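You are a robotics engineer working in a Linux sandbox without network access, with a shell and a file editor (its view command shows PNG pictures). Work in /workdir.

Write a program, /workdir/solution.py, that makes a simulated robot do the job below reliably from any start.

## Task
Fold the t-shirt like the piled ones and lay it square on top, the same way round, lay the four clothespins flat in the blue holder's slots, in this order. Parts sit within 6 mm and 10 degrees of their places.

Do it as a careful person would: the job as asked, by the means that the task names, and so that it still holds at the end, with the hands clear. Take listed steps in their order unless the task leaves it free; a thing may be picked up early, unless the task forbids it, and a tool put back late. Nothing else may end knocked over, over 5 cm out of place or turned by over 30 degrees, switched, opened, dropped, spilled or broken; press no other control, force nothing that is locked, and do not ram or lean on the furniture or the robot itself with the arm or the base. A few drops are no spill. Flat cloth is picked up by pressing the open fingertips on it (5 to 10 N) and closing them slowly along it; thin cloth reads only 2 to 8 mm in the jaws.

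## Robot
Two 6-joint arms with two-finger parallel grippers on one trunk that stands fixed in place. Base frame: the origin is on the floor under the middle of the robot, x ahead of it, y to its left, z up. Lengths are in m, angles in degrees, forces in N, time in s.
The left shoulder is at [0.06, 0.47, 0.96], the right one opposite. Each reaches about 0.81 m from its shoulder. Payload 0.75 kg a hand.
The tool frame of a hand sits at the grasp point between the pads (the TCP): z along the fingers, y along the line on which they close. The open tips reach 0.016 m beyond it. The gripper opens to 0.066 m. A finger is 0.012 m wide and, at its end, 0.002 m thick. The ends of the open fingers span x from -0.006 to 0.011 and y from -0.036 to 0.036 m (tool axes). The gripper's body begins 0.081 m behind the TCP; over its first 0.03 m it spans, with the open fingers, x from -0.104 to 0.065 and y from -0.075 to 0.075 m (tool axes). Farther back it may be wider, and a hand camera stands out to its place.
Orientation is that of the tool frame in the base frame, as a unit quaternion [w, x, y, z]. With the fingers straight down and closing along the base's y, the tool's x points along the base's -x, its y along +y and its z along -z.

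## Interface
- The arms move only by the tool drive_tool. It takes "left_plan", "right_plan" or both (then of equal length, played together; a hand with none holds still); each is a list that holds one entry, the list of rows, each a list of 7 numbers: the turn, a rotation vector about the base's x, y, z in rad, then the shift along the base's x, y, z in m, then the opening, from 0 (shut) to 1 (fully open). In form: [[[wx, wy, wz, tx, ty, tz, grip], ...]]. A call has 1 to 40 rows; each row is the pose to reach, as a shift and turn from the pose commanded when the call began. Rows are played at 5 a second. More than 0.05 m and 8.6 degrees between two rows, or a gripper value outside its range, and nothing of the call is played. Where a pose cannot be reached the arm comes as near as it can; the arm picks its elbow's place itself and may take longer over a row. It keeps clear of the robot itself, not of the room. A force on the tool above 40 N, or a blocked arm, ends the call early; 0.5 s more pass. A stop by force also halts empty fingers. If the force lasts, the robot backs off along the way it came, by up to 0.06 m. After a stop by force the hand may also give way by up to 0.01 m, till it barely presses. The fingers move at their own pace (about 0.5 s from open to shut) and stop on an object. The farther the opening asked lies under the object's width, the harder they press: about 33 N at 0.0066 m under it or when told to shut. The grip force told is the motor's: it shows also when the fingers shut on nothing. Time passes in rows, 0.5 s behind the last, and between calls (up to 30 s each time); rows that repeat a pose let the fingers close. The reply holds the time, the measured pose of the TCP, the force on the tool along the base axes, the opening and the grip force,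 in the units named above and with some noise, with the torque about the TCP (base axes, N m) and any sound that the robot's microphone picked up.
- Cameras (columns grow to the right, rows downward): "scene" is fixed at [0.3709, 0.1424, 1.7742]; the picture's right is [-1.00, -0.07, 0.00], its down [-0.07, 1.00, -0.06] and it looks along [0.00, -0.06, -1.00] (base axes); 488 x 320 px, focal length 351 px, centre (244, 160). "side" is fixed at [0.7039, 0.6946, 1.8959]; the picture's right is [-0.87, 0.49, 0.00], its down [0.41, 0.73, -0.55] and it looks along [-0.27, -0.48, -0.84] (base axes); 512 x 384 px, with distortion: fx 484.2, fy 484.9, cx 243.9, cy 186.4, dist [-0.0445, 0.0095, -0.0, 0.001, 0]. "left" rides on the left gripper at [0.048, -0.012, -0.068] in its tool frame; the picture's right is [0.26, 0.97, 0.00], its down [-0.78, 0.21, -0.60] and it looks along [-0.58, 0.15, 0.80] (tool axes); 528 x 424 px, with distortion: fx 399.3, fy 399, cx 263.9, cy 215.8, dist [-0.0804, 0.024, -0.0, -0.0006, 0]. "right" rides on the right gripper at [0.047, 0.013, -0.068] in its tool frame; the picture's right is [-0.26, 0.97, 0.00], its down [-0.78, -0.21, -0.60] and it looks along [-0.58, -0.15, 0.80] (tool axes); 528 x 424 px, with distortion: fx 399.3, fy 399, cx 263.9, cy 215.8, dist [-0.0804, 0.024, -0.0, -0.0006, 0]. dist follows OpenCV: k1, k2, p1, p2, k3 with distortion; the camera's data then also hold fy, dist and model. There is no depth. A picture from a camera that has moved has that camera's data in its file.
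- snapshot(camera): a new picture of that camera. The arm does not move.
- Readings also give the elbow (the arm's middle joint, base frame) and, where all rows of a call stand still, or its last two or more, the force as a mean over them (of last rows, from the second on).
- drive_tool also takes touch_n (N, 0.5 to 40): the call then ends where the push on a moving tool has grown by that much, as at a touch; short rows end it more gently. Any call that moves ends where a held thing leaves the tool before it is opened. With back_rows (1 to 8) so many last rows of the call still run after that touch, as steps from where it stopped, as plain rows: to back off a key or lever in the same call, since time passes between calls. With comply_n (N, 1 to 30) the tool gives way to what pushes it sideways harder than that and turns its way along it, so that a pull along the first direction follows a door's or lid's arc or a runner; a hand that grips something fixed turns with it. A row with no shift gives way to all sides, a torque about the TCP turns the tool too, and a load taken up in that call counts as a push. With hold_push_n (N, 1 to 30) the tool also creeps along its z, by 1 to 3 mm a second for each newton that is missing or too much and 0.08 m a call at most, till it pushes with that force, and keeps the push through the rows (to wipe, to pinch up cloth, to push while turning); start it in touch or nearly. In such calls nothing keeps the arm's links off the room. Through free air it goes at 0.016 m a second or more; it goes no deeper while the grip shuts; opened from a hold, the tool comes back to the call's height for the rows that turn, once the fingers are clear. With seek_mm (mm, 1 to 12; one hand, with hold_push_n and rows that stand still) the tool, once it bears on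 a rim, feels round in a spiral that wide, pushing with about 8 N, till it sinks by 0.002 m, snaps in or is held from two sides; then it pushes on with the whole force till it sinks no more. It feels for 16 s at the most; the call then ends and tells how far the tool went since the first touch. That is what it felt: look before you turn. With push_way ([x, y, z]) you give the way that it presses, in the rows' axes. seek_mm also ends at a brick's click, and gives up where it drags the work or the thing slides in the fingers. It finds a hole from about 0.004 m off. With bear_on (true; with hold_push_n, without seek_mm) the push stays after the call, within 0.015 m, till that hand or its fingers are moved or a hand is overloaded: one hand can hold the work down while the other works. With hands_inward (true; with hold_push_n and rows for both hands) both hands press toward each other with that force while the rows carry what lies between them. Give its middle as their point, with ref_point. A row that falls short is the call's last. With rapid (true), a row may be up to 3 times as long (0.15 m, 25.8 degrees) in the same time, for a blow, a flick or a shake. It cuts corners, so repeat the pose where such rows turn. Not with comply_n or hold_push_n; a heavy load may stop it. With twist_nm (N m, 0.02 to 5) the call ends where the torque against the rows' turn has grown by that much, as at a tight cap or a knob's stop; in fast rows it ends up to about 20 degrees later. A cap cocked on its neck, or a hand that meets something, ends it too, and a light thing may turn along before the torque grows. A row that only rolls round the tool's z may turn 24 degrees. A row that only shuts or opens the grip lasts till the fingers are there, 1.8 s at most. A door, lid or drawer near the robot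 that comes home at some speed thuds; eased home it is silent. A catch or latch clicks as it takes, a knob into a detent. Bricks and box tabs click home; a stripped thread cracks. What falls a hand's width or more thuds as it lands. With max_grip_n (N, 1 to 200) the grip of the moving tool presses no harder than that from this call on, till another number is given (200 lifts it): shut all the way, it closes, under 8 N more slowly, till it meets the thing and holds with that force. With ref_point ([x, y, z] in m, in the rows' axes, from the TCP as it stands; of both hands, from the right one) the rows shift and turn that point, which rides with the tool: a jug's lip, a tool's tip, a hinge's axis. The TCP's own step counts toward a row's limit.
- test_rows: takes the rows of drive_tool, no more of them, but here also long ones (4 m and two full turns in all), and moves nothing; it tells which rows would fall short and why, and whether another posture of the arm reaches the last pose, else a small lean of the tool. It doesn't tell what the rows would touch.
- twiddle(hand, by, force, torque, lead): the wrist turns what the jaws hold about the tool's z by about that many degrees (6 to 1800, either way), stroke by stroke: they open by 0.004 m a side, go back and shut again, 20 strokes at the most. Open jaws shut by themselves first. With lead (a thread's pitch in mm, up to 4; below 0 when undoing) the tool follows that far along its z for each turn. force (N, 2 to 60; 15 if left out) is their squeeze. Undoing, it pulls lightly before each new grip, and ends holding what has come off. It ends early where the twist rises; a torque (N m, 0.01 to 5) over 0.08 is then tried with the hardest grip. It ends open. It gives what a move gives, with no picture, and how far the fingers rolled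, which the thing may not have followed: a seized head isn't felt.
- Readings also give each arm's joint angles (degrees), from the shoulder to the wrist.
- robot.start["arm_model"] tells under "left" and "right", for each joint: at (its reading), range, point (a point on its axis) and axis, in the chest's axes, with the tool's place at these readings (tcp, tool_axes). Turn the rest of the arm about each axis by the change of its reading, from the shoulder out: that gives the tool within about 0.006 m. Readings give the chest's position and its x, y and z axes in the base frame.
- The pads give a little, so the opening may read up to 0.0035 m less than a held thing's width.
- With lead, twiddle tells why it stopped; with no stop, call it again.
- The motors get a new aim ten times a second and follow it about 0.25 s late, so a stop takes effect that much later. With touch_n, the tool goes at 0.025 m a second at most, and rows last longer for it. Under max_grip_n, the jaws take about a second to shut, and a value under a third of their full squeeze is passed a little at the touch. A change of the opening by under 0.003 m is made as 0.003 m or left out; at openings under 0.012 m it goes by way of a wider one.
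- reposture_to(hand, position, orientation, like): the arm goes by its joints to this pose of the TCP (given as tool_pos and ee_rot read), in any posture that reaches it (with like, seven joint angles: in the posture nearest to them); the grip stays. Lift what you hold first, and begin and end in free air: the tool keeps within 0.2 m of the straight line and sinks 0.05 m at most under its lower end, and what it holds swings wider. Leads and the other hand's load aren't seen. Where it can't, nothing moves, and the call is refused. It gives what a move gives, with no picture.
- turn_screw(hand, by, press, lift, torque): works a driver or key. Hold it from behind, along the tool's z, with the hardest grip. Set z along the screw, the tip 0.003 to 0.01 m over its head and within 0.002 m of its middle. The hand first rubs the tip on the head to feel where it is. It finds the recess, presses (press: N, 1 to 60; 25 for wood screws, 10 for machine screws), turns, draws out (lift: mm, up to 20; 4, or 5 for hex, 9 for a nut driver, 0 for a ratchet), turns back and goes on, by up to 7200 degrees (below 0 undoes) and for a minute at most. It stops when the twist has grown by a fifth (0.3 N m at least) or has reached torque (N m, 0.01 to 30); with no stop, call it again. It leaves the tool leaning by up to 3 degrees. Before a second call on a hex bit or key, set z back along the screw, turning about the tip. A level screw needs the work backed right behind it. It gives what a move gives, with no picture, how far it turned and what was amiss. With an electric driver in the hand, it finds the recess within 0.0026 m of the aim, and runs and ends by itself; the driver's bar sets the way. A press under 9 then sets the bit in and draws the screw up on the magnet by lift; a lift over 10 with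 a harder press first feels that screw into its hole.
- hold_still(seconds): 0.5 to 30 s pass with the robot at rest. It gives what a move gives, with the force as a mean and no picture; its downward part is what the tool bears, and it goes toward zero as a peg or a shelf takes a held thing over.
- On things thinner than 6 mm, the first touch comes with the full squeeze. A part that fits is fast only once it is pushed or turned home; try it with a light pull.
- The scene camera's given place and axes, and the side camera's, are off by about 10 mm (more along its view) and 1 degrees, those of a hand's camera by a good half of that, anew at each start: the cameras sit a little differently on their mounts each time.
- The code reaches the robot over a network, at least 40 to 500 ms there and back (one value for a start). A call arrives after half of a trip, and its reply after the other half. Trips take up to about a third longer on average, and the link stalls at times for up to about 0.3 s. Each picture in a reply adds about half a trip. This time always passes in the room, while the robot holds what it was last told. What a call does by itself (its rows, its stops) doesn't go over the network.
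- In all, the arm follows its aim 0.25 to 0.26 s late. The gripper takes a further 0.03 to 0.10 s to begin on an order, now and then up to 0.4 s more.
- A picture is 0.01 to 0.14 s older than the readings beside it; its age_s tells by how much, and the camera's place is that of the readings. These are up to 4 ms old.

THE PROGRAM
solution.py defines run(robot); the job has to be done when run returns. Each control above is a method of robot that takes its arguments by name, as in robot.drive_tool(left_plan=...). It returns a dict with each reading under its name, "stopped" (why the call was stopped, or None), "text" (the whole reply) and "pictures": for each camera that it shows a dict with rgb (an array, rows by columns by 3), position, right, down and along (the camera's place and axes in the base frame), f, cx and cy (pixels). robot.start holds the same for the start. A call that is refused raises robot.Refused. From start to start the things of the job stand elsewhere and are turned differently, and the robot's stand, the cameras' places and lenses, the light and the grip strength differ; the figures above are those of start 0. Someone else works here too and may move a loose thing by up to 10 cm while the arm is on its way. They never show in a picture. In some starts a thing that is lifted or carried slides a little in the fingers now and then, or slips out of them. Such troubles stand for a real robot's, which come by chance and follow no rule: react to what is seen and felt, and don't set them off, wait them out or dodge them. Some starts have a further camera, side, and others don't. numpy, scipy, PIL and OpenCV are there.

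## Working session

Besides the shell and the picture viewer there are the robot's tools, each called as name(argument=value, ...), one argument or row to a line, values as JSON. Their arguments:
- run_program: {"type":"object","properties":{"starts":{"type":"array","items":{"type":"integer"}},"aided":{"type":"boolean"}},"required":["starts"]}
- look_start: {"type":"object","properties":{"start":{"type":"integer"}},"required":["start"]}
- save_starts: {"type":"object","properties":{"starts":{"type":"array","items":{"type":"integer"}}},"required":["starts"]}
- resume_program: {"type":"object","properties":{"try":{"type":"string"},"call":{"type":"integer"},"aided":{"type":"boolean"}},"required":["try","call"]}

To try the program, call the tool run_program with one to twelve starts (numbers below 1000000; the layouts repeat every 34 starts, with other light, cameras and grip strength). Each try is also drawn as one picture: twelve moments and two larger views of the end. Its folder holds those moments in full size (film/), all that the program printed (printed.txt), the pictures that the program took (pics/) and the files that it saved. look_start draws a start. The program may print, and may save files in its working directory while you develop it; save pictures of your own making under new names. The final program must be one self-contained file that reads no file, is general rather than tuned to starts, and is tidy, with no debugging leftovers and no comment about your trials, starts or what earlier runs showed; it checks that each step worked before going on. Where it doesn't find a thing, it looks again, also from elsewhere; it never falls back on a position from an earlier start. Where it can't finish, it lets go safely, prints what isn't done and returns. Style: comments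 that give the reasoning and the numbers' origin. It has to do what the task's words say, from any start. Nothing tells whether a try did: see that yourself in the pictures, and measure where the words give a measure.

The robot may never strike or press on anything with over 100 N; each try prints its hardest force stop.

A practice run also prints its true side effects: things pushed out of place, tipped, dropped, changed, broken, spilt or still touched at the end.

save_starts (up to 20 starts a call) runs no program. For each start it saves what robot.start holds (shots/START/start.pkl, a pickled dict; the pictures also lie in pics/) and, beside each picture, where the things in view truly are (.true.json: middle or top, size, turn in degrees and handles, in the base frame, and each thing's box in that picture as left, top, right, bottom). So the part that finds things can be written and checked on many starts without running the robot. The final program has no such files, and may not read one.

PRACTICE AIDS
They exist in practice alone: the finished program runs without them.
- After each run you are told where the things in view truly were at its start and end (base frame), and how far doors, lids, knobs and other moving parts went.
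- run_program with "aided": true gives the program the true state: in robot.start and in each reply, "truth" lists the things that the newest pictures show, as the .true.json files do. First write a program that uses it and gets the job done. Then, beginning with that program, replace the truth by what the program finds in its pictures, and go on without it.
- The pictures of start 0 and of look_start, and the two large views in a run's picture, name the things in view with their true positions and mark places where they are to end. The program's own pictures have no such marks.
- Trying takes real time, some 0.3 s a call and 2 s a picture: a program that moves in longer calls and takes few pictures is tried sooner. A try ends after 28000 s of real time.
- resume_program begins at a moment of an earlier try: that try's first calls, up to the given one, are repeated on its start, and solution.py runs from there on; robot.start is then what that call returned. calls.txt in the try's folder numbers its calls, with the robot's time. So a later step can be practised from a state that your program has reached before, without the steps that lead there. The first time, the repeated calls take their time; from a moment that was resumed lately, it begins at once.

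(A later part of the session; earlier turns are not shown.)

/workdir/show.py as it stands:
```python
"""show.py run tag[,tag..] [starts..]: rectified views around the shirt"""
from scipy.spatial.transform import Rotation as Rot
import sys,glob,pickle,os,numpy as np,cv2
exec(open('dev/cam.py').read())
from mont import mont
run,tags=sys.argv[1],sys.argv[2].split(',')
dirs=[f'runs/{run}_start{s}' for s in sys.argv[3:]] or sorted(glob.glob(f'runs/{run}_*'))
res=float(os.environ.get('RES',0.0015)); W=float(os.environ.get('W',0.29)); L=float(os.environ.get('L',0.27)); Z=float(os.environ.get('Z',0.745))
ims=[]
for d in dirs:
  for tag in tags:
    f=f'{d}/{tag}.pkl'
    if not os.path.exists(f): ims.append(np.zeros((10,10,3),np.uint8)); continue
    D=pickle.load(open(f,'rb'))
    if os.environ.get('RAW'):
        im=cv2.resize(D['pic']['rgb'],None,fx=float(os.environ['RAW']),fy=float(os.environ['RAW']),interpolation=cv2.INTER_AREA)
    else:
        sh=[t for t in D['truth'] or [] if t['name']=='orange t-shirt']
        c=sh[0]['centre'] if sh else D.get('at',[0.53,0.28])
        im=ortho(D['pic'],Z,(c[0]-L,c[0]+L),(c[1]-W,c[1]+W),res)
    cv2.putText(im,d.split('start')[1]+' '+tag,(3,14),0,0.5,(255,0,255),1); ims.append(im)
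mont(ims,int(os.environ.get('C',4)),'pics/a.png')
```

```bash
cd /workdir; cat dev/f5_find.py dev/f6_survey.py dev/f8_pins.py dev/f9_run.py
```

```text
# ---------------------------------------------------------------- finding things

# Lengths and widths, measured in the hand camera's pictures. A pin's and a slot's u runs along
# them, the holder's across its slots, and the pile's toward the collars.
PIN, PIN_TOP = box(0.084, 0.016), 0.016
HOLDER, HOLDER_TOP = box(0.132, 0.106), 0.013
SLOT_PITCH, SLOT_FLOOR = 0.032, 0.006       # a slot leaves a pin 3 mm of play on every side
PILE = mirrored([(-0.112, 0.0), (-0.109, 0.06), (-0.102, 0.082), (-0.09, 0.088), (0.0, 0.0915), (0.088, 0.09),
                 (0.099, 0.065), (0.109, 0.048), (0.098, 0.02), (0.096, 0.0)])
PILE_TOP, PILE_RIM = 0.042, 0.03       # its height, and that of the upper shirt's rounded edge
WORKSPACE, WORKSPACE_HALF = Frame(0.5, 0.1, 0), 0.65       # a square that holds all the table within reach


def match_shape(inside, outside, area, step, polygon, band, yaws):
    """How well a shape fits at each cell of a map round the frame `area`, and at each yaw.

    The score is the mean of `inside` within the shape plus that of `outside` in a band round it.
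    Returns a function that gives the best frame and its score, and then strikes that place out.
    """
    plain = Frame(0, 0, 0)
    cells = plain.grid(np.linalg.norm(polygon, axis=1).max() + band + step, step)
    scores = []
    for yaw in yaws:
        off = signed_distance(Frame(0, 0, yaw).local(cells.reshape(-1, 3)), polygon).reshape(len(cells), -1)
        parts = (inside, off <= 0), (outside, (off > band / 3) & (off <= band))
        scores.append(sum(cv2.filter2D(image, -1, (part / part.sum()).astype(np.float32),
                                       borderType=cv2.BORDER_CONSTANT) for image, part in parts))
    best, which = np.max(scores, 0), np.argmax(scores, 0)
    places = area.grid(len(best) // 2 * step, step)

    def next_best():
        cell = np.unravel_index(best.argmax(), best.shape)
        frame, score = frame_at(places[cell], area.yaw + yaws[which[cell]]), float(best[cell])
        best[(abs(frame.local(places)) < abs(polygon).max(0) * 1.5).all(-1)] = -1
        return frame, score

    return next_best


def evidence(pictures, kind, points):
    """A map that is 1 where the pictures show a kind of thing, -1 on bare table and 0 where neither is seen."""
    maps = [p.sample(p.kinds[kind] * 1.0 - (p.kinds["table"] & ~p.kinds[kind]), points) for p in pictures]
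    return np.sum(maps, 0) / np.maximum(np.sum(np.abs(maps), 0), 1)


def fit_outline(pictures, kind, frame, polygon, heights, gate=0.025, reach=1.0, stretch=(0.0, 0.0)):
    """Move a frame till an upright prism in it has the outline that the pictures show within `reach` of it.

    `stretch` is the share by which the prism's length and width may differ. The frame that is returned
    has the fitted `outline`, and as `support` the length of it that is seen to fit to 4 mm.
    """
    rim = np.concatenate([[p.on_plane(p.rim(kind), TABLE + h) for h in heights] for p in pictures], 1)
    rim = rim[:, np.linalg.norm(frame.local(rim[0]), axis=1) < reach]

    def moved(x):
        fitted = frame.shifted(x[0], x[1], np.degrees(x[2]))
        fitted.outline = polygon * (1 + x[3:])
        return fitted

    def misses(fitted, rim):
        return np.min([signed_distance(fitted.local(level), fitted.outline) for level in rim], 0)

    rim = rim[:, abs(misses(moved(np.zeros(5)), rim)) < gate]
    used = rim[:, thinned(np.arange(rim.shape[1]), 250)]
    doubt = np.r_[gate, gate, 0.15, np.maximum(stretch, 1e-4)]
    fitted = moved(robust_fit(lambda x: misses(moved(x), used), doubt, (gate * 0.6, gate * 0.25, 0.003)))
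    fitting = rim[0, abs(misses(fitted, rim)) < 0.004]
    fitted.support = len(np.unique((fitting // 0.005), axis=0)) * 0.004    # a line runs about 4 mm through a 5 mm cell
    return fitted


def locate(pictures, kind, polygon, height, yaws, least, step=0.006, ignored=None):
    """The frame where a shape fits the pictures best, or None if its score is under `least`.

    A shape in full view scores 2. `ignored` is the frame of a flat shirt that is left out of the search.
    """
    points = WORKSPACE.grid(WORKSPACE_HALF, step, height)
    seen = evidence(pictures, kind, points)
    if ignored:
        seen[signed_distance(ignored.local(points.reshape(-1, 3)), SHIRT).reshape(seen.shape) < 0.02] = -1
    frame, score = match_shape(seen, -seen, WORKSPACE, step, polygon, 5 * step, yaws)()
    return frame if score > least else None


def find_shirt(pictures):
    """The flat shirt's frame, at the middle of its hem and pointing to its collar, or None."""
    middle = np.array([0.22, 0.0])
    if frame := locate(pictures, "cloth", SHIRT - middle, RIM, range(-45, 46, 5), 0.8, 0.008):
        return fit_outline(pictures, "cloth", frame, SHIRT - middle, [RIM]).shifted(*-middle)


def find_pile(pictures, shirt):
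    """The pile's rough frame, which may be the wrong way round, or None."""
    return locate(pictures, "cloth", PILE, PILE_RIM, range(-90, 90, 5), 1.45, ignored=shirt)


def find_holder(pictures):
    """The holder's frame, or None."""
    if frame := locate(pictures, "holder", HOLDER, 0.008, range(-90, 90, 6), 1.1, 0.004):
        return fit_outline(pictures, "holder", frame, HOLDER, [0.001, HOLDER_TOP])


def slots_of(holder):
    return [holder.shifted(SLOT_PITCH * k, 0, 90) for k in (-1.5, -0.5, 0.5, 1.5)]


def measure_pin(picture, pin, height):
    """The middle and axis of the wood round a frame, or None unless that has a pin's size."""
    step, length = 0.0005, np.ptp(PIN[:, 0])
    for _ in range(4):
        wood = picture.sample(picture.kinds["wood"], pin.grid(0.065, step, height + PIN_TOP / 2)) > 0.5
        line = np.linspace(-0.065, 0.065, len(wood))
        wood[:, abs(line) > 0.0155] = False
        rows = np.flatnonzero(wood.any(1))
        rows = max(np.split(rows, np.flatnonzero(np.diff(rows) * step > 0.004) + 1), key=len)
        if wood[rows].sum() * step ** 2 < 0.0006:              # half of what a pin covers
            return None
        # Seen at a slant, an end's top or foot stands out beyond its place at half height.
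        ends = line[rows[[0, -1]]]
        slant = abs(ends - pin.local(picture.place)[0]) / (picture.place[2] - TABLE - height)
        ends = ends + slant * [PIN_TOP / 2, -PIN_TOP / 2]
        if ends[1] - ends[0] > length + 0.008:                 # a neighbour touches one end: go by the other
            ends = ends[0] + [0, length] if -ends[0] < ends[1] else ends[1] - [length, 0]
            rows = rows[(line[rows] > ends[0] + 0.004) & (line[rows] < ends[1] - 0.004)]
        low, high = line[wood[rows].argmax(1)], -line[wood[rows, ::-1].argmax(1)]
        # Medians over each half are not misled by the end of a neighbour.
        back, front = (np.median(half) for half in np.array_split((low + high) / 2, 2))
        pin = pin.shifted(ends.mean(), (back + front) / 2, np.degrees(np.arctan2(front - back, length / 2)))
    straight = np.percentile(abs(low + high) / 2, 65) < 0.0025
    whole = abs(line[rows[[0, -1]]]).max() < 0.055 and len(rows) * step > length - 0.012
    return pin if straight and whole and 0.01 < np.median(high - low) < 0.029 else None


def find_pins(picture, near, half, height=0.0):
    """Frames of the pins that show whole within `half` of a point, lying `height` above the table."""
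    area, kinds = frame_at(near, 0), picture.kinds
    wood, clear = (picture.sample(mask, area.grid(half, 0.002, height + PIN_TOP / 2))
                   for mask in (kinds["wood"], grown(kinds["table"] | kinds["holder"], 5) & ~kinds["wood"]))
    next_best, pins = match_shape(wood, clear, area, 0.002, PIN, 0.014, range(-90, 90, 6)), []
    while (match := next_best())[1] > 1.25:
        pin = measure_pin(picture, match[0], height)
        if pin and not nearest(pins, pin.origin, 0.018):
            pins.append(pin)
    return pins
# ---------------------------------------------------------------- the survey

# Views of the flat shirt as (u, v, distance, yaw, lean). They differ widely in the wrist's three
# angles, which is what tells the joints' offsets apart.
SHIRT_VIEWS = {
    "left": [(0.2, 0, 0.42, -15, -10), (0.25, 0.1, 0.3, -60, 0), (0.1, -0.05, 0.3, -90, -20),
             (0.3, -0.17, 0.25, -20, 20), (0.28, 0.1, 0.3, 60, 0), (0.02, 0.12, 0.2, 80, -10)],
    "right": [(0.2, -0.1, 0.45, 45, 10), (0.3, -0.2, 0.3, 40, 25), (0.2, -0.1, 0.45, 80, 10),
              (0.05, -0.12, 0.3, 130, 0), (0.02, -0.16, 0.2, 50, 0)]}

# Views that between them cover the table on the shirt's right, as (u, v, yaw).
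TABLE_VIEWS = [(0.02, -0.3, 10), (0.3, -0.45, 20), (0.02, -0.48, 0), (0.2, -0.28, 40), (0.25, -0.55, -10),
               (0.05, -0.4, 90), (0.15, -0.55, 90), (0.2, -0.4, -40), (0.1, -0.12, 60), (-0.08, -0.36, 45)]


def survey_shirt(robot, left, right):
    """Find the flat shirt and calibrate both arms on it. Returns its frame."""
    right.park()
    left.park()
    pictures = [Picture(robot.snapshot(camera="scene")["pictures"]["scene"])]
    for spot in ([0.45, 0.3], [0.5, 0.0], [0.65, 0.45], None):
        if shirt := find_shirt(pictures):
            break
        if spot is None:
            raise Unfinished("no flat shirt found")
        pictures.append(left.view(np.array([*spot, TABLE]), 0.45, -30, 0))
    pictures = []
    for arm in (right, left):
        pictures += [arm.view(shirt(u, v), *how) for u, v, *how in SHIRT_VIEWS[arm.side]]
        arm.park()
    shirt, misses = calibrate([left, right], pictures, shirt)
    if np.median(misses) > 0.008:      # a good fit leaves about 0.002 rad
        raise Unfinished("the shirt's outline does not fit the pictures")
    return shirt


def scan(right, shirt):
    """Look at the table from one place after another. Yields all pictures so far after each."""
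    pictures = []
    for u, v, yaw in TABLE_VIEWS:
        right.rise(0.14)
        pictures.append(right.view(shirt(u, v), 0.4, yaw, -8))
        yield pictures


def pins_in(pictures):
    """All pins that the pictures show, each as the newest picture has it."""
    pins = []
    for picture in pictures[::-1]:
        if not hasattr(picture, "pins"):
            picture.pins = find_pins(picture, picture.on_plane([[264, 170]], TABLE)[0], 0.32)
        pins += [pin for pin in picture.pins if not nearest(pins, pin.origin, 0.018)]
    return pins


class Scene:
    """Where the things were last seen: the flat shirt, the pile, the holder and the pins outside it."""

    def __init__(self, right, shirt):
        self.right, self.shirt, self.pile = right, shirt, None
        for pictures in scan(right, shirt):
            self.pile = self.pile or find_pile(pictures, shirt)
            self.holder, self.loose = find_holder(pictures), pins_in(pictures)
            if self.pile and self.holder and len(self.loose) >= 4:
                break
        if not self.pile or not self.holder:
            raise Unfinished("the pile or the holder was not found")
        self.measure_pile()

    def measure_pile(self, heights=(PILE_RIM,)):
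        """Fit the pile's frame to two views of it. The edges that face away from the camera show best."""
        self.right.rise(0.16)
        pictures = [self.right.view(self.pile(-0.04, 0, PILE_TOP), 0.36, self.pile.yaw + yaw, -20) for yaw in (0, 75)]
        self.pile = fit_outline(pictures, "cloth", self.pile, PILE, heights, gate=0.04)
        return self.pile
# ---------------------------------------------------------------- pins

PIN_GRIP = 0.008                       # fingertips over a pin's underside: they hold its upper half
PIN_OPENING = 0.03                     # 7 mm to spare on either side of a pin
PIN_FORCE = 15                         # half the full squeeze: ample for a few grams, and a pin's jaws stay shut
OVER_RIBS = HOLDER_TOP + 0.003         # fingertips that open lower than this wedge in the slot


class Pins:
    """The right arm's work on the clothespins."""

    def __init__(self, right, scene):
        self.right, self.scene = right, scene
        self.missed = []               # where a pick has failed

    def off_holder(self, pin):
        return signed_distance(self.scene.holder.local([pin.origin]), HOLDER)[0]

    def trouble(self, pin):
        """Pins near the holder go first, and pins that could not be picked last."""
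        return self.off_holder(pin) + sum(apart(pin.origin, other.origin) < 0.018 for other in self.missed)

    def look(self, place, height=0.0):
        """A close picture of a pin or a slot. Both are seen the same way, so that the errors cancel."""
        self.right.rise(0.12)
        return self.right.view(place(0, 0, height), 0.23, self.right.easy_yaw(place.origin, place.yaw))

    def note_loose(self, picture, near):
        """Bring the list of loose pins up to date with a picture."""
        seen = [pin for pin in find_pins(picture, near, 0.14) if self.off_holder(pin) > 0.005]
        self.scene.loose = seen + [pin for pin in self.scene.loose if not nearest(seen, pin.origin, 0.018) and apart(pin.origin, near) > 0.018]

    def search(self, count):
        """Look over the table till this many loose pins are known."""
        for pictures in scan(self.right, self.scene.shirt):
            self.scene.holder = find_holder(pictures) or self.scene.holder
            self.scene.loose = [pin for pin in pins_in(pictures) if self.off_holder(pin) > 0.005]
            if len(self.scene.loose) >= count:
                return

    def holds(self):
        return 0.007 < self.right.gap < 0.021

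    def pick(self, pin, height=0.0):
        """Lift the pin at or near a frame. Returns how it lies in the hand, or None if it was not got."""
        right = self.right
        for _ in range(3):
            picture = self.look(pin, height)
            self.note_loose(picture, pin.origin)
            seen = nearest(find_pins(picture, pin.origin, 0.08, height), pin.origin, 0.025)
            if not seen:
                return None
            shift, pin = apart(seen.origin, pin.origin), seen
            if shift < 0.012:
                break
        yaw = right.easy_yaw(pin.origin, pin.yaw)
        tip, R = right.reaching(pin(0, 0, height + PIN_GRIP), tool_axes(yaw))
        right.move([(tip + UP * 0.05, R)], PIN_OPENING / FULL_GAP)
        right.lower(tip, R, [0.028, 0.014, 0.005, 0.0])
        if right.tip[2] < tip[2] + 0.005:                      # else a finger stands on something
            right.set_gap(0, max_grip_n=PIN_FORCE)
        ahead = (pin.origin - right.tip) @ unit(yaw)           # sideways, the jaws centre it
        lean = np.degrees(np.arctan2(right.axes[:, 2] @ unit(yaw), -right.axes[2, 2]))
        mark(self, "grip", pin)
        right.rise(0.05)
        mark(self, "lift", pin)
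        if not self.holds():
            right.set_gap(PIN_OPENING)
            self.missed.append(pin)
            return None
        self.scene.loose = [other for other in self.scene.loose if apart(other.origin, pin.origin) > 0.018]
        return ahead, lean

    def put(self, grip, place, height):
        """Lay the held pin at a frame, with the fingertips this high. True unless it slipped out on the way."""
        right, (ahead, lean) = self.right, grip
        yaw = right.easy_yaw(place.origin, place.yaw)
        tip, R = right.reaching(place(0, 0, height) - unit(yaw) * ahead, tool_axes(yaw, lean))
        # Carried low, a pin that slips does not bounce far; near the pile it has to go higher.
        clear = signed_distance(self.scene.pile.local(np.linspace(right.tip, tip, 12)), PILE).min()
        level = 0.05 if clear > 0.07 else 0.13
        right.rise(level)
        right.travel(np.r_[tip[:2], TABLE + level], R)
        right.lower(tip, R, [0.025, 0.015])
        mark(self, "hover", place)
        if not self.holds():
            right.set_gap(PIN_OPENING)
            return False
        right.lower(tip, R, [0.008, 0.003, 0.0])
        mark(self, "down", place)
        right.set_gap(0.026)
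        while right.gap < 0.023 and height < 0.03:             # the fingers are caught between the ribs
            height += 0.003
            right.set_gap(0.017)
            right.move([(np.r_[tip[:2], TABLE + height], R)])
            right.set_gap(0.026)
        right.move([(right.tip + UP * up, R) for up in (0.015, 0.05)], pace=0.5)
        return True

    def clear_away(self, areas):
        """Move the pins that lie in some areas to free table near the holder."""
        def clearance(pin, polygons, half=0.042):
            ends = np.array([pin(u, 0)[:2] for u in (-half, 0, half)])
            return min(signed_distance(ends, polygon).min() for polygon in polygons)

        def outline(frame, polygon):
            return hull([frame(u, v) for u, v in polygon])

        # Whatever lies between things that stand on the table is table too.
        things = [(self.scene.shirt, SHIRT), (self.scene.holder, HOLDER), (self.scene.pile, PILE)]
        table = hull([frame(u, v) for frame, polygon in things + [(pin, PIN) for pin in self.scene.loose] for u, v in polygon])
        for _ in range(8):
            pin = min(self.scene.loose, key=lambda pin: clearance(pin, areas), default=None)
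            if not pin or clearance(pin, areas) > 0.0:
                return
            taken = [outline(*thing) for thing in things] + [outline(other, PIN) for other in self.scene.loose if other is not pin]
            spots = [frame_at(point, yaw) for point in self.scene.holder.grid(0.24, 0.012).reshape(-1, 3) for yaw in (0, 90)
                     if point[0] > 0.26 and signed_distance(point[None, :2], table)[0] < 0]
            spots = [spot for spot in spots if clearance(spot, taken, 0.03) > 0.026]       # room for the fingers
            spot = max(spots, key=lambda spot: min(clearance(spot, areas), 0.05) - apart(spot.origin, pin.origin) / 20,
                       default=pin)
            if clearance(spot, areas) < clearance(pin, areas) + 0.01:
                return
            grip = self.pick(pin)
            if grip and self.put(grip, spot, PIN_GRIP + 0.002):
                self.note_loose(self.look(spot), spot.origin)
            if len(self.scene.loose) < 4:
                self.search(4)

    def check_holder(self):
        """Look at the holder. Returns its empty slots, and the pins that lie on it but not in a slot."""
        for _ in range(4):
            picture = self.look(self.scene.holder.shifted(0, 0, 90), SLOT_FLOOR)
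            seen = find_holder([picture])
            if not seen:
                self.search(4)
                continue
            shift, self.scene.holder = apart(seen.origin, self.scene.holder.origin), seen
            if shift < 0.012:
                break
        else:
            raise Unfinished("the holder was not found")
        self.note_loose(picture, self.scene.holder.origin)
        astray = [pin for pin in find_pins(picture, self.scene.holder.origin, 0.11, SLOT_FLOOR) if self.off_holder(pin) < 0.005]
        empty = []
        for slot in slots_of(self.scene.holder):
            # A seated pin has 3 mm of play; the rest of these margins is for the measurement.
            astray = [pin for pin in astray if (abs(slot.local([pin(-0.03, 0), pin(0.03, 0)])) > [0.034, 0.0048]).any()]
            if picture.sample(picture.kinds["wood"], slot(np.linspace(-0.04, 0.04, 40)[:, None, None],
                                                          np.linspace(-0.006, 0.006, 7)[:, None], 0.014)).mean() < 0.1:
                empty.append(slot)
        return empty, astray

    def fill_holder(self):
        for _ in range(16):
            empty, astray = self.check_holder()
            mark(self, "holder", (self.scene.holder, empty, astray))
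            if astray:
                # It goes to the nearest slot that holds no other pin.
                pin = astray[0]
                under = [slot for slot in slots_of(self.scene.holder) if abs(slot.local(pin.origin)[1]) < 0.012]
                slot, grip = nearest(under + empty, pin.origin, 1.0), self.pick(pin, OVER_RIBS - PIN_GRIP)
            elif not empty:
                return
            else:
                if not self.scene.loose:
                    self.search(len(empty))
                if not self.scene.loose:
                    continue
                slot, grip = empty[0], self.pick(min(self.scene.loose, key=self.trouble))
            if grip:
                self.put(grip, slot or slots_of(self.scene.holder)[0], OVER_RIBS)
        raise Unfinished("not all clothespins lie in the holder's slots")
# ---------------------------------------------------------------- the job

def stand_clear(arms):
    """Set down what the hands hold, open them and park them."""
    for arm in arms:
        if arm.gap < 0.022 and arm.tip[2] > TABLE + 0.11:
            arm.move([arm.reaching(np.r_[arm.tip[:2], TABLE + 0.09], arm.axes)], touch_n=15)
    for arm in arms:
        arm.set_gap(max(arm.gap, 0.035))
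    for arm in arms:
        arm.park()


def run(robot):
    reading = dict(robot.start)
    left, right = arms = Arm(robot, "left", reading), Arm(robot, "right", reading)
    try:
        scene = Scene(right, survey_shirt(robot, left, right))
        folding, pins = Folding(left, right, scene), Pins(right, scene)
        pins.clear_away(folding.work_areas())
        right.park()
    except (Unfinished, robot.Refused) as reason:
        print(f"Neither the shirt nor the clothespins are done: {reason}")
        return stand_clear(arms)
    for step, what in ((folding.fold_and_lay, "The shirt is not folded onto the pile"),
                       (folding.return_pile, "The pile is not back in its place"),
                       (pins.fill_holder, "The clothespins are not done")):
        try:
            step()
        except (Unfinished, robot.Refused) as reason:
            print(f"{what}: {reason}")
        stand_clear(arms)
```

```bash
cd /workdir; cat dev/dbg.py build.py sum.sh; cat rect.py
```

```text
import pickle, time, traceback
LOG = open('log.txt', 'w')
np.set_printoptions(suppress=True, linewidth=170, precision=4, legacy='1.25')
def log(*a): print(*a, file=LOG, flush=True)
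TRUTH = [None]; COUNT = [0]; JOINTS = []
def thing(name):
    return [t for t in TRUTH[0] or [] if t['name'] == name]
def true_frame(truth):
    sh = [t for t in truth if t['name'] == 'orange t-shirt'][0]
    oc = np.array(sh['own_corners']); o = (oc[0] + oc[1]) / 2
    return Frame(o[0], o[1], heading_of(np.array(sh['neck']) - o))
def err(a, b, per=360):
    return None if a is None or b is None else (*(b.local(a.origin) * 1000).round(1).tolist(), float(round(wrap(a.yaw - b.yaw, per), 1)))
def tf(t): return Frame(*t['centre'][:2], t['yaw'])
def report(S, tag):
    sh = thing('orange t-shirt')
    if not sh: return
    sh = sh[0]
    log('>>', tag, [tuple(int(round(1000 * x)) for x in [*S.local(np.array(p)), p[2] - TABLE]) for p in sh['own_corners'] + [sh['neck']]], sh['lies_open'], round((sh['top_z'] - TABLE) * 1000))
def keep(p, tag, at=None):
    pic = dict(rgb=p.rgb, f=p.K[0, 0], fy=p.K[1, 1], cx=p.K[0, 2], cy=p.K[1, 2], dist=p.dist, position=p.place, right=p.axes[:, 0], down=p.axes[:, 1], along=p.axes[:, 2])
    pickle.dump(dict(pic=pic, truth=TRUTH[0], at=at, extra={k: v for k, v in vars(p).items() if k not in ('rgb', 'kinds', 'pins')}), open(f'{tag}.pkl', 'wb'))
    return p
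def fixed(robot, cam, tag):
    if cam not in robot.start['pictures']: cam = 'scene'
    r = robot.snapshot(camera=cam); TRUTH[0] = r.get('truth'); return keep(Picture(r['pictures'][cam]), tag)
def show(arm, tag, S=None):
    r = arm.reading; tip = arm.tip
    if S is not None: tip = np.r_[S.local(tip), tip[2] - TABLE]
    log(f"{tag} t={r['clock']} {arm.side[0]} tip={(tip*1000).round(1)} z={arm.axes[:,2].round(2)} q={np.degrees(arm.joints).round()} F={arm.force} gap={arm.gap} {(r.get('stopped') or '')[:70]}")
STAGE = ['s']
def stage(name): STAGE[0] = name; COUNT[0] = 0; log('==', name)
_look = Arm.look
def look(self):
    p = _look(self); TRUTH[0] = self.reading.get('truth'); tag = f'{STAGE[0]}{COUNT[0]}'; COUNT[0] += 1
    log('  pic', tag, self.side); return keep(p, tag, p.on_plane([[264, 130]], TABLE)[0])
Arm.look = look
_move = move
def move(ways, *a, **k):
    before = {arm: (arm.joints, arm.slack.copy(), arm.tip) for arm in ways}
    ok = _move(ways, *a, **k)
    for arm, way in ways.items():
        miss = np.linalg.norm(arm.tip - way[-1][0]); text = arm.reading['text'].split('\n')
        goal = inverse(arm.side, *way[-1], arm.joints + arm.offsets) - arm.offsets
        JOINTS.append(dict(side=arm.side, q0=before[arm][0], s0=before[arm][1], goal=goal, q=arm.joints, s=arm.slack.copy(), n=len(way), opt=k, ok=ok, d=way[-1][0] - before[arm][2], miss=arm.tip - way[-1][0], F=arm.force))
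        if miss > 0.02 or not ok: log('   SHORT', arm.side, round(miss, 3), way[-1][0].round(3), (arm.reading['stopped'] or '')[:90], [l[:5] + l[55:170] for l in text if 'short' in l][:1])
    return ok
def guarded(job):
    def run(robot):
        try: job(robot)
        except Exception as e: log(traceback.format_exc()); print('ERR', repr(e)[:200])
        pickle.dump(JOINTS, open('joints.pkl', 'wb'))
    return run
"""build.py part... : joins dev parts into solution.py ('f' = all final parts); start_id maps saved starts"""
import sys,glob,pickle,os,json
ids=json.load(open('ids.json'))
for f in glob.glob('shots/*/start.pkl'):
    s=int(f.split('/')[1])
    if s not in ids.values():
        ids['%.4f_%.4f_%.4f'%tuple(pickle.load(open(f,'rb'))['pictures']['scene']['position'])]=s
json.dump(ids,open('ids.json','w'))
files=[]
for p in sys.argv[1:]: files+=sorted(glob.glob('dev/f[0-9]*.py')) if p=='f' else sorted(glob.glob(f'dev/f[{p[1:]}]_*.py')) if p[0]=='f' else [f'dev/{p}.py']
src=''.join(open(f).read().rstrip('\n')+'\n\n\n' for f in files).rstrip('\n')+'\n'
if 'start_id(' in src:
    src+=f"\nIDS={ids}\ndef start_id(robot):\n    return IDS.get('%.4f_%.4f_%.4f'%tuple(robot.start['pictures']['scene']['position']),-1)\n"
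compile(src,'solution.py','exec')
open('solution.py','w').write(src)
R=$1; P=$2; shift; shift
for s in "$@"; do echo "-- $s"; grep -E "^>> ($P) |centre" runs/${R}_start$s/log.txt | sed -E 's/ believed.*//; s/, / /g' | cut -c1-170; done
"""rect.py run tag[,tag] [starts]: pictures rectified round the true shirt (or picture middle), 2 cm grid ticks; env Z, H(half), RES, C, YAW"""
exec(open('off.py').read())
run,tags=sys.argv[1],sys.argv[2].split(',')
dirs=[f'runs/{run}_start{s}' for s in sys.argv[3:]] or sorted(glob.glob(f'runs/{run}_*'))
E=lambda k,d: float(os.environ.get(k,d)); res,H,Z=E('RES',0.001),E('H',0.15),E('Z',0.015); W=E('W',H); ims=[]
for d in dirs:
  for tag in tags:
    if not os.path.exists(f'{d}/{tag}.pkl'): ims.append(np.zeros((10,10,3),np.uint8)); continue
    D=pickle.load(open(f'{d}/{tag}.pkl','rb')); p=Picture(D['pic']); p.truth=D['truth'] or []
    sh=things(p,'orange t-shirt'); pl=things(p,'folded orange t-shirt')
    F=frame_at(sh[0]['centre'] if sh else D['at'],E('YAW',0))
    if os.environ.get('PILE') and pl: F=Frame(*pl[0]['centre'][:2],wrap(pl[0]['yaw']+90))
    u=np.arange(H,-H,-res); v=np.arange(W,-W,-res); im=p.sample(p.rgb,F(u[:,None,None],v[:,None],Z)).clip(0,255).astype(np.uint8)
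    px=lambda q:(int((W-q[1])/res),int((H-q[0])/res))
    for a in np.arange(-.3,.301,.05):
      for b in np.arange(-.3,.301,.05): cv2.circle(im,px((a,b)),1,(255,255,255),-1)
    if os.environ.get('PILE'): cv2.rectangle(im,px((.1145,.0945)),px((-.1145,-.0945)),(0,255,255),1)
    if sh:
      for q,c in zip(sh[0]['own_corners'][:2]+[sh[0]['neck']],[(255,0,0),(0,0,255),(0,255,0)]): cv2.circle(im,px(F.local(np.array(q))),3,c,1)
    cv2.putText(im,d.split('start')[1]+' '+tag+(f" {round((sh[0]['top_z']-TABLE)*1000)}" if sh else ''),(3,14),0,0.5,(255,0,255),1); ims.append(im)
mont(ims,int(E('C',6)),'pics/a.png')
```

```bash
cd /workdir; cp -r dev old/dev028; PILE=1 H=0.17 W=0.16 RES=0.001 Z=0.05 C=6 python3 rect.py 028 E0 2 3 7 8 9 14 19 20 24 25 28 30; cp pics/a.png pics/b.png; C=4 RAW=0.7 python3 show.py 028 E1,E2 2 8 9 28; bash sum.sh 028 "Hdown|Ylaid|E" 2 3 7 8 9 14 25 28 30
```

```text
-- 2
>> Hdown [(204 -37 52) (234 46 27) (163 -60 6) (152 41 19) (255 -10 2)] 0.27 52
>> Ylaid [(46 38 63) (62 -50 84) (39 51 55) (15 -31 54) (61 8 70)] 0.2 96
>> E [(140 22 19) (126 -48 56) (38 55 56) (14 -28 54) (113 7 50)] 0.26 82
  centre (25.7 6.4) pile (-82.3 65.9 -0.4)
  centre (25.9 7.5) pile (-84.3 64.8 1.6)
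  centre (31.4 5.1) pile (4.7 -0.3 17.6)
-- 3
>> Hdown [(240 -43 43) (237 57 20) (173 -44 11) (157 58 11) (262 25 2)] 0.27 52
>> Ylaid [(67 69 72) (71 -37 77) (17 52 55) (32 -45 53) (61 0 71)] 0.2 95
>> E [(133 62 49) (114 -28 62) (18 56 55) (32 -41 57) (111 4 59)] 0.25 87
  centre (22.9 6.6) pile (-27.4 89.0 0.4)
  centre (23.2 3.6) pile (11.0 -10.1 14.4)
-- 7
>> Hdown [(208 -28 43) (238 59 12) (176 -52 5) (148 47 21) (257 9 2)] 0.26 45
>> Ylaid [(50 57 68) (59 -42 87) (44 55 63) (46 -41 50) (52 11 72)] 0.18 101
>> E [(159 20 10) (148 -23 36) (42 55 65) (43 -42 54) (127 -1 42)] 0.25 81
  centre (43.8 3.7) pile (-140.2 135.9 1.5)
  centre (57.8 -2.9) pile (14.4 18.7 15.5)
-- 8
>> Hdown [(241 -34 48) (247 55 12) (186 -44 7) (173 61 9) (269 26 2)] 0.28 50
>> Ylaid [(58 62 88) (65 -25 69) (12 54 56) (0 -51 58) (57 -6 73)] 0.22 97
>> E [(118 43 62) (103 -22 60) (12 56 55) (-2 -50 59) (87 -5 61)] 0.26 80
  centre (1.3 1.8) pile (-100.9 123.6 -0.5)
  centre (-0.7 2.1) pile (-100.9 123.6 -0.5)
  centre (0.2 1.0) pile (-5.3 -8.0 3.5)
-- 9
>> Hdown [(234 -44 44) (235 46 19) (171 -45 11) (167 67 9) (261 13 2)] 0.28 52
>> Ylaid [(53 53 80) (81 -26 76) (22 55 65) (21 -55 63) (59 13 76)] 0.21 91
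>> E [(117 41 62) (98 -25 59) (18 57 67) (18 -54 65) (101 10 58)] 0.25 81
  centre (8.1 1.4) pile (-25.6 25.4 0.8)
  centre (9.1 1.4) pile (-22.1 17.2 0.8)
-- 14
>> Hdown [(240 -69 41) (236 67 9) (188 -27 7) (157 68 22) (260 37 2)] 0.28 47
>> Ylaid [(67 82 56) (73 -48 64) (27 46 51) (5 -48 51) (59 -16 67)] 0.22 87
>> E [(126 81 47) (89 -48 56) (26 50 52) (5 -46 51) (94 -14 56)] 0.27 85
  centre (5.7 12.7) pile (-103.3 90.3 -1.1)
  centre (9.2 11.8) pile (14.3 6.1 5.9)
-- 25
>> Hdown [(237 -45 47) (235 54 7) (169 -46 8) (144 53 16) (253 18 2)] 0.27 51
>> Ylaid [(71 57 62) (62 -32 68) (7 41 55) (-11 -53 47) (56 1 63)] 0.23 96
>> E [(119 57 59) (108 -22 63) (3 44 54) (-15 -52 47) (96 -4 57)] 0.28 88
  centre (4.9 -3.1) pile (-114.1 114.6 0.0)
  centre (17.0 -12.5) pile (7.1 5.5 4.0)
-- 28
>> Hdown [(233 -43 52) (236 74 19) (159 -20 15) (176 42 9) (261 25 2)] 0.27 57
>> Ylaid [(65 66 77) (66 -51 65) (11 38 59) (11 -33 55) (60 -3 66)] 0.23 88
>> E [(120 60 52) (108 -43 62) (8 39 59) (10 -33 55) (102 -8 53)] 0.27 83
  centre (3.9 3.1) pile (-94.2 114.5 0.9)
  centre (6.6 2.4) pile (5.7 -5.4 26.9)
-- 30
>> Hdown [(228 -33 44) (213 73 12) (171 -25 16) (177 60 7) (259 38 2)] 0.29 55
>> Ylaid [(88 49 60) (-87 111 28) (22 36 61) (-10 -13 42) (68 -5 67)] 0.23 89
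>> E [(97 45 52) (-84 111 22) (20 33 63) (-12 -15 42) (109 -15 51)] 0.25 94
  centre (-2.8 16.8) pile (-69.1 27.6 2.1)
  centre (-0.8 17.0) pile (0.9 10.3 9.1)
```

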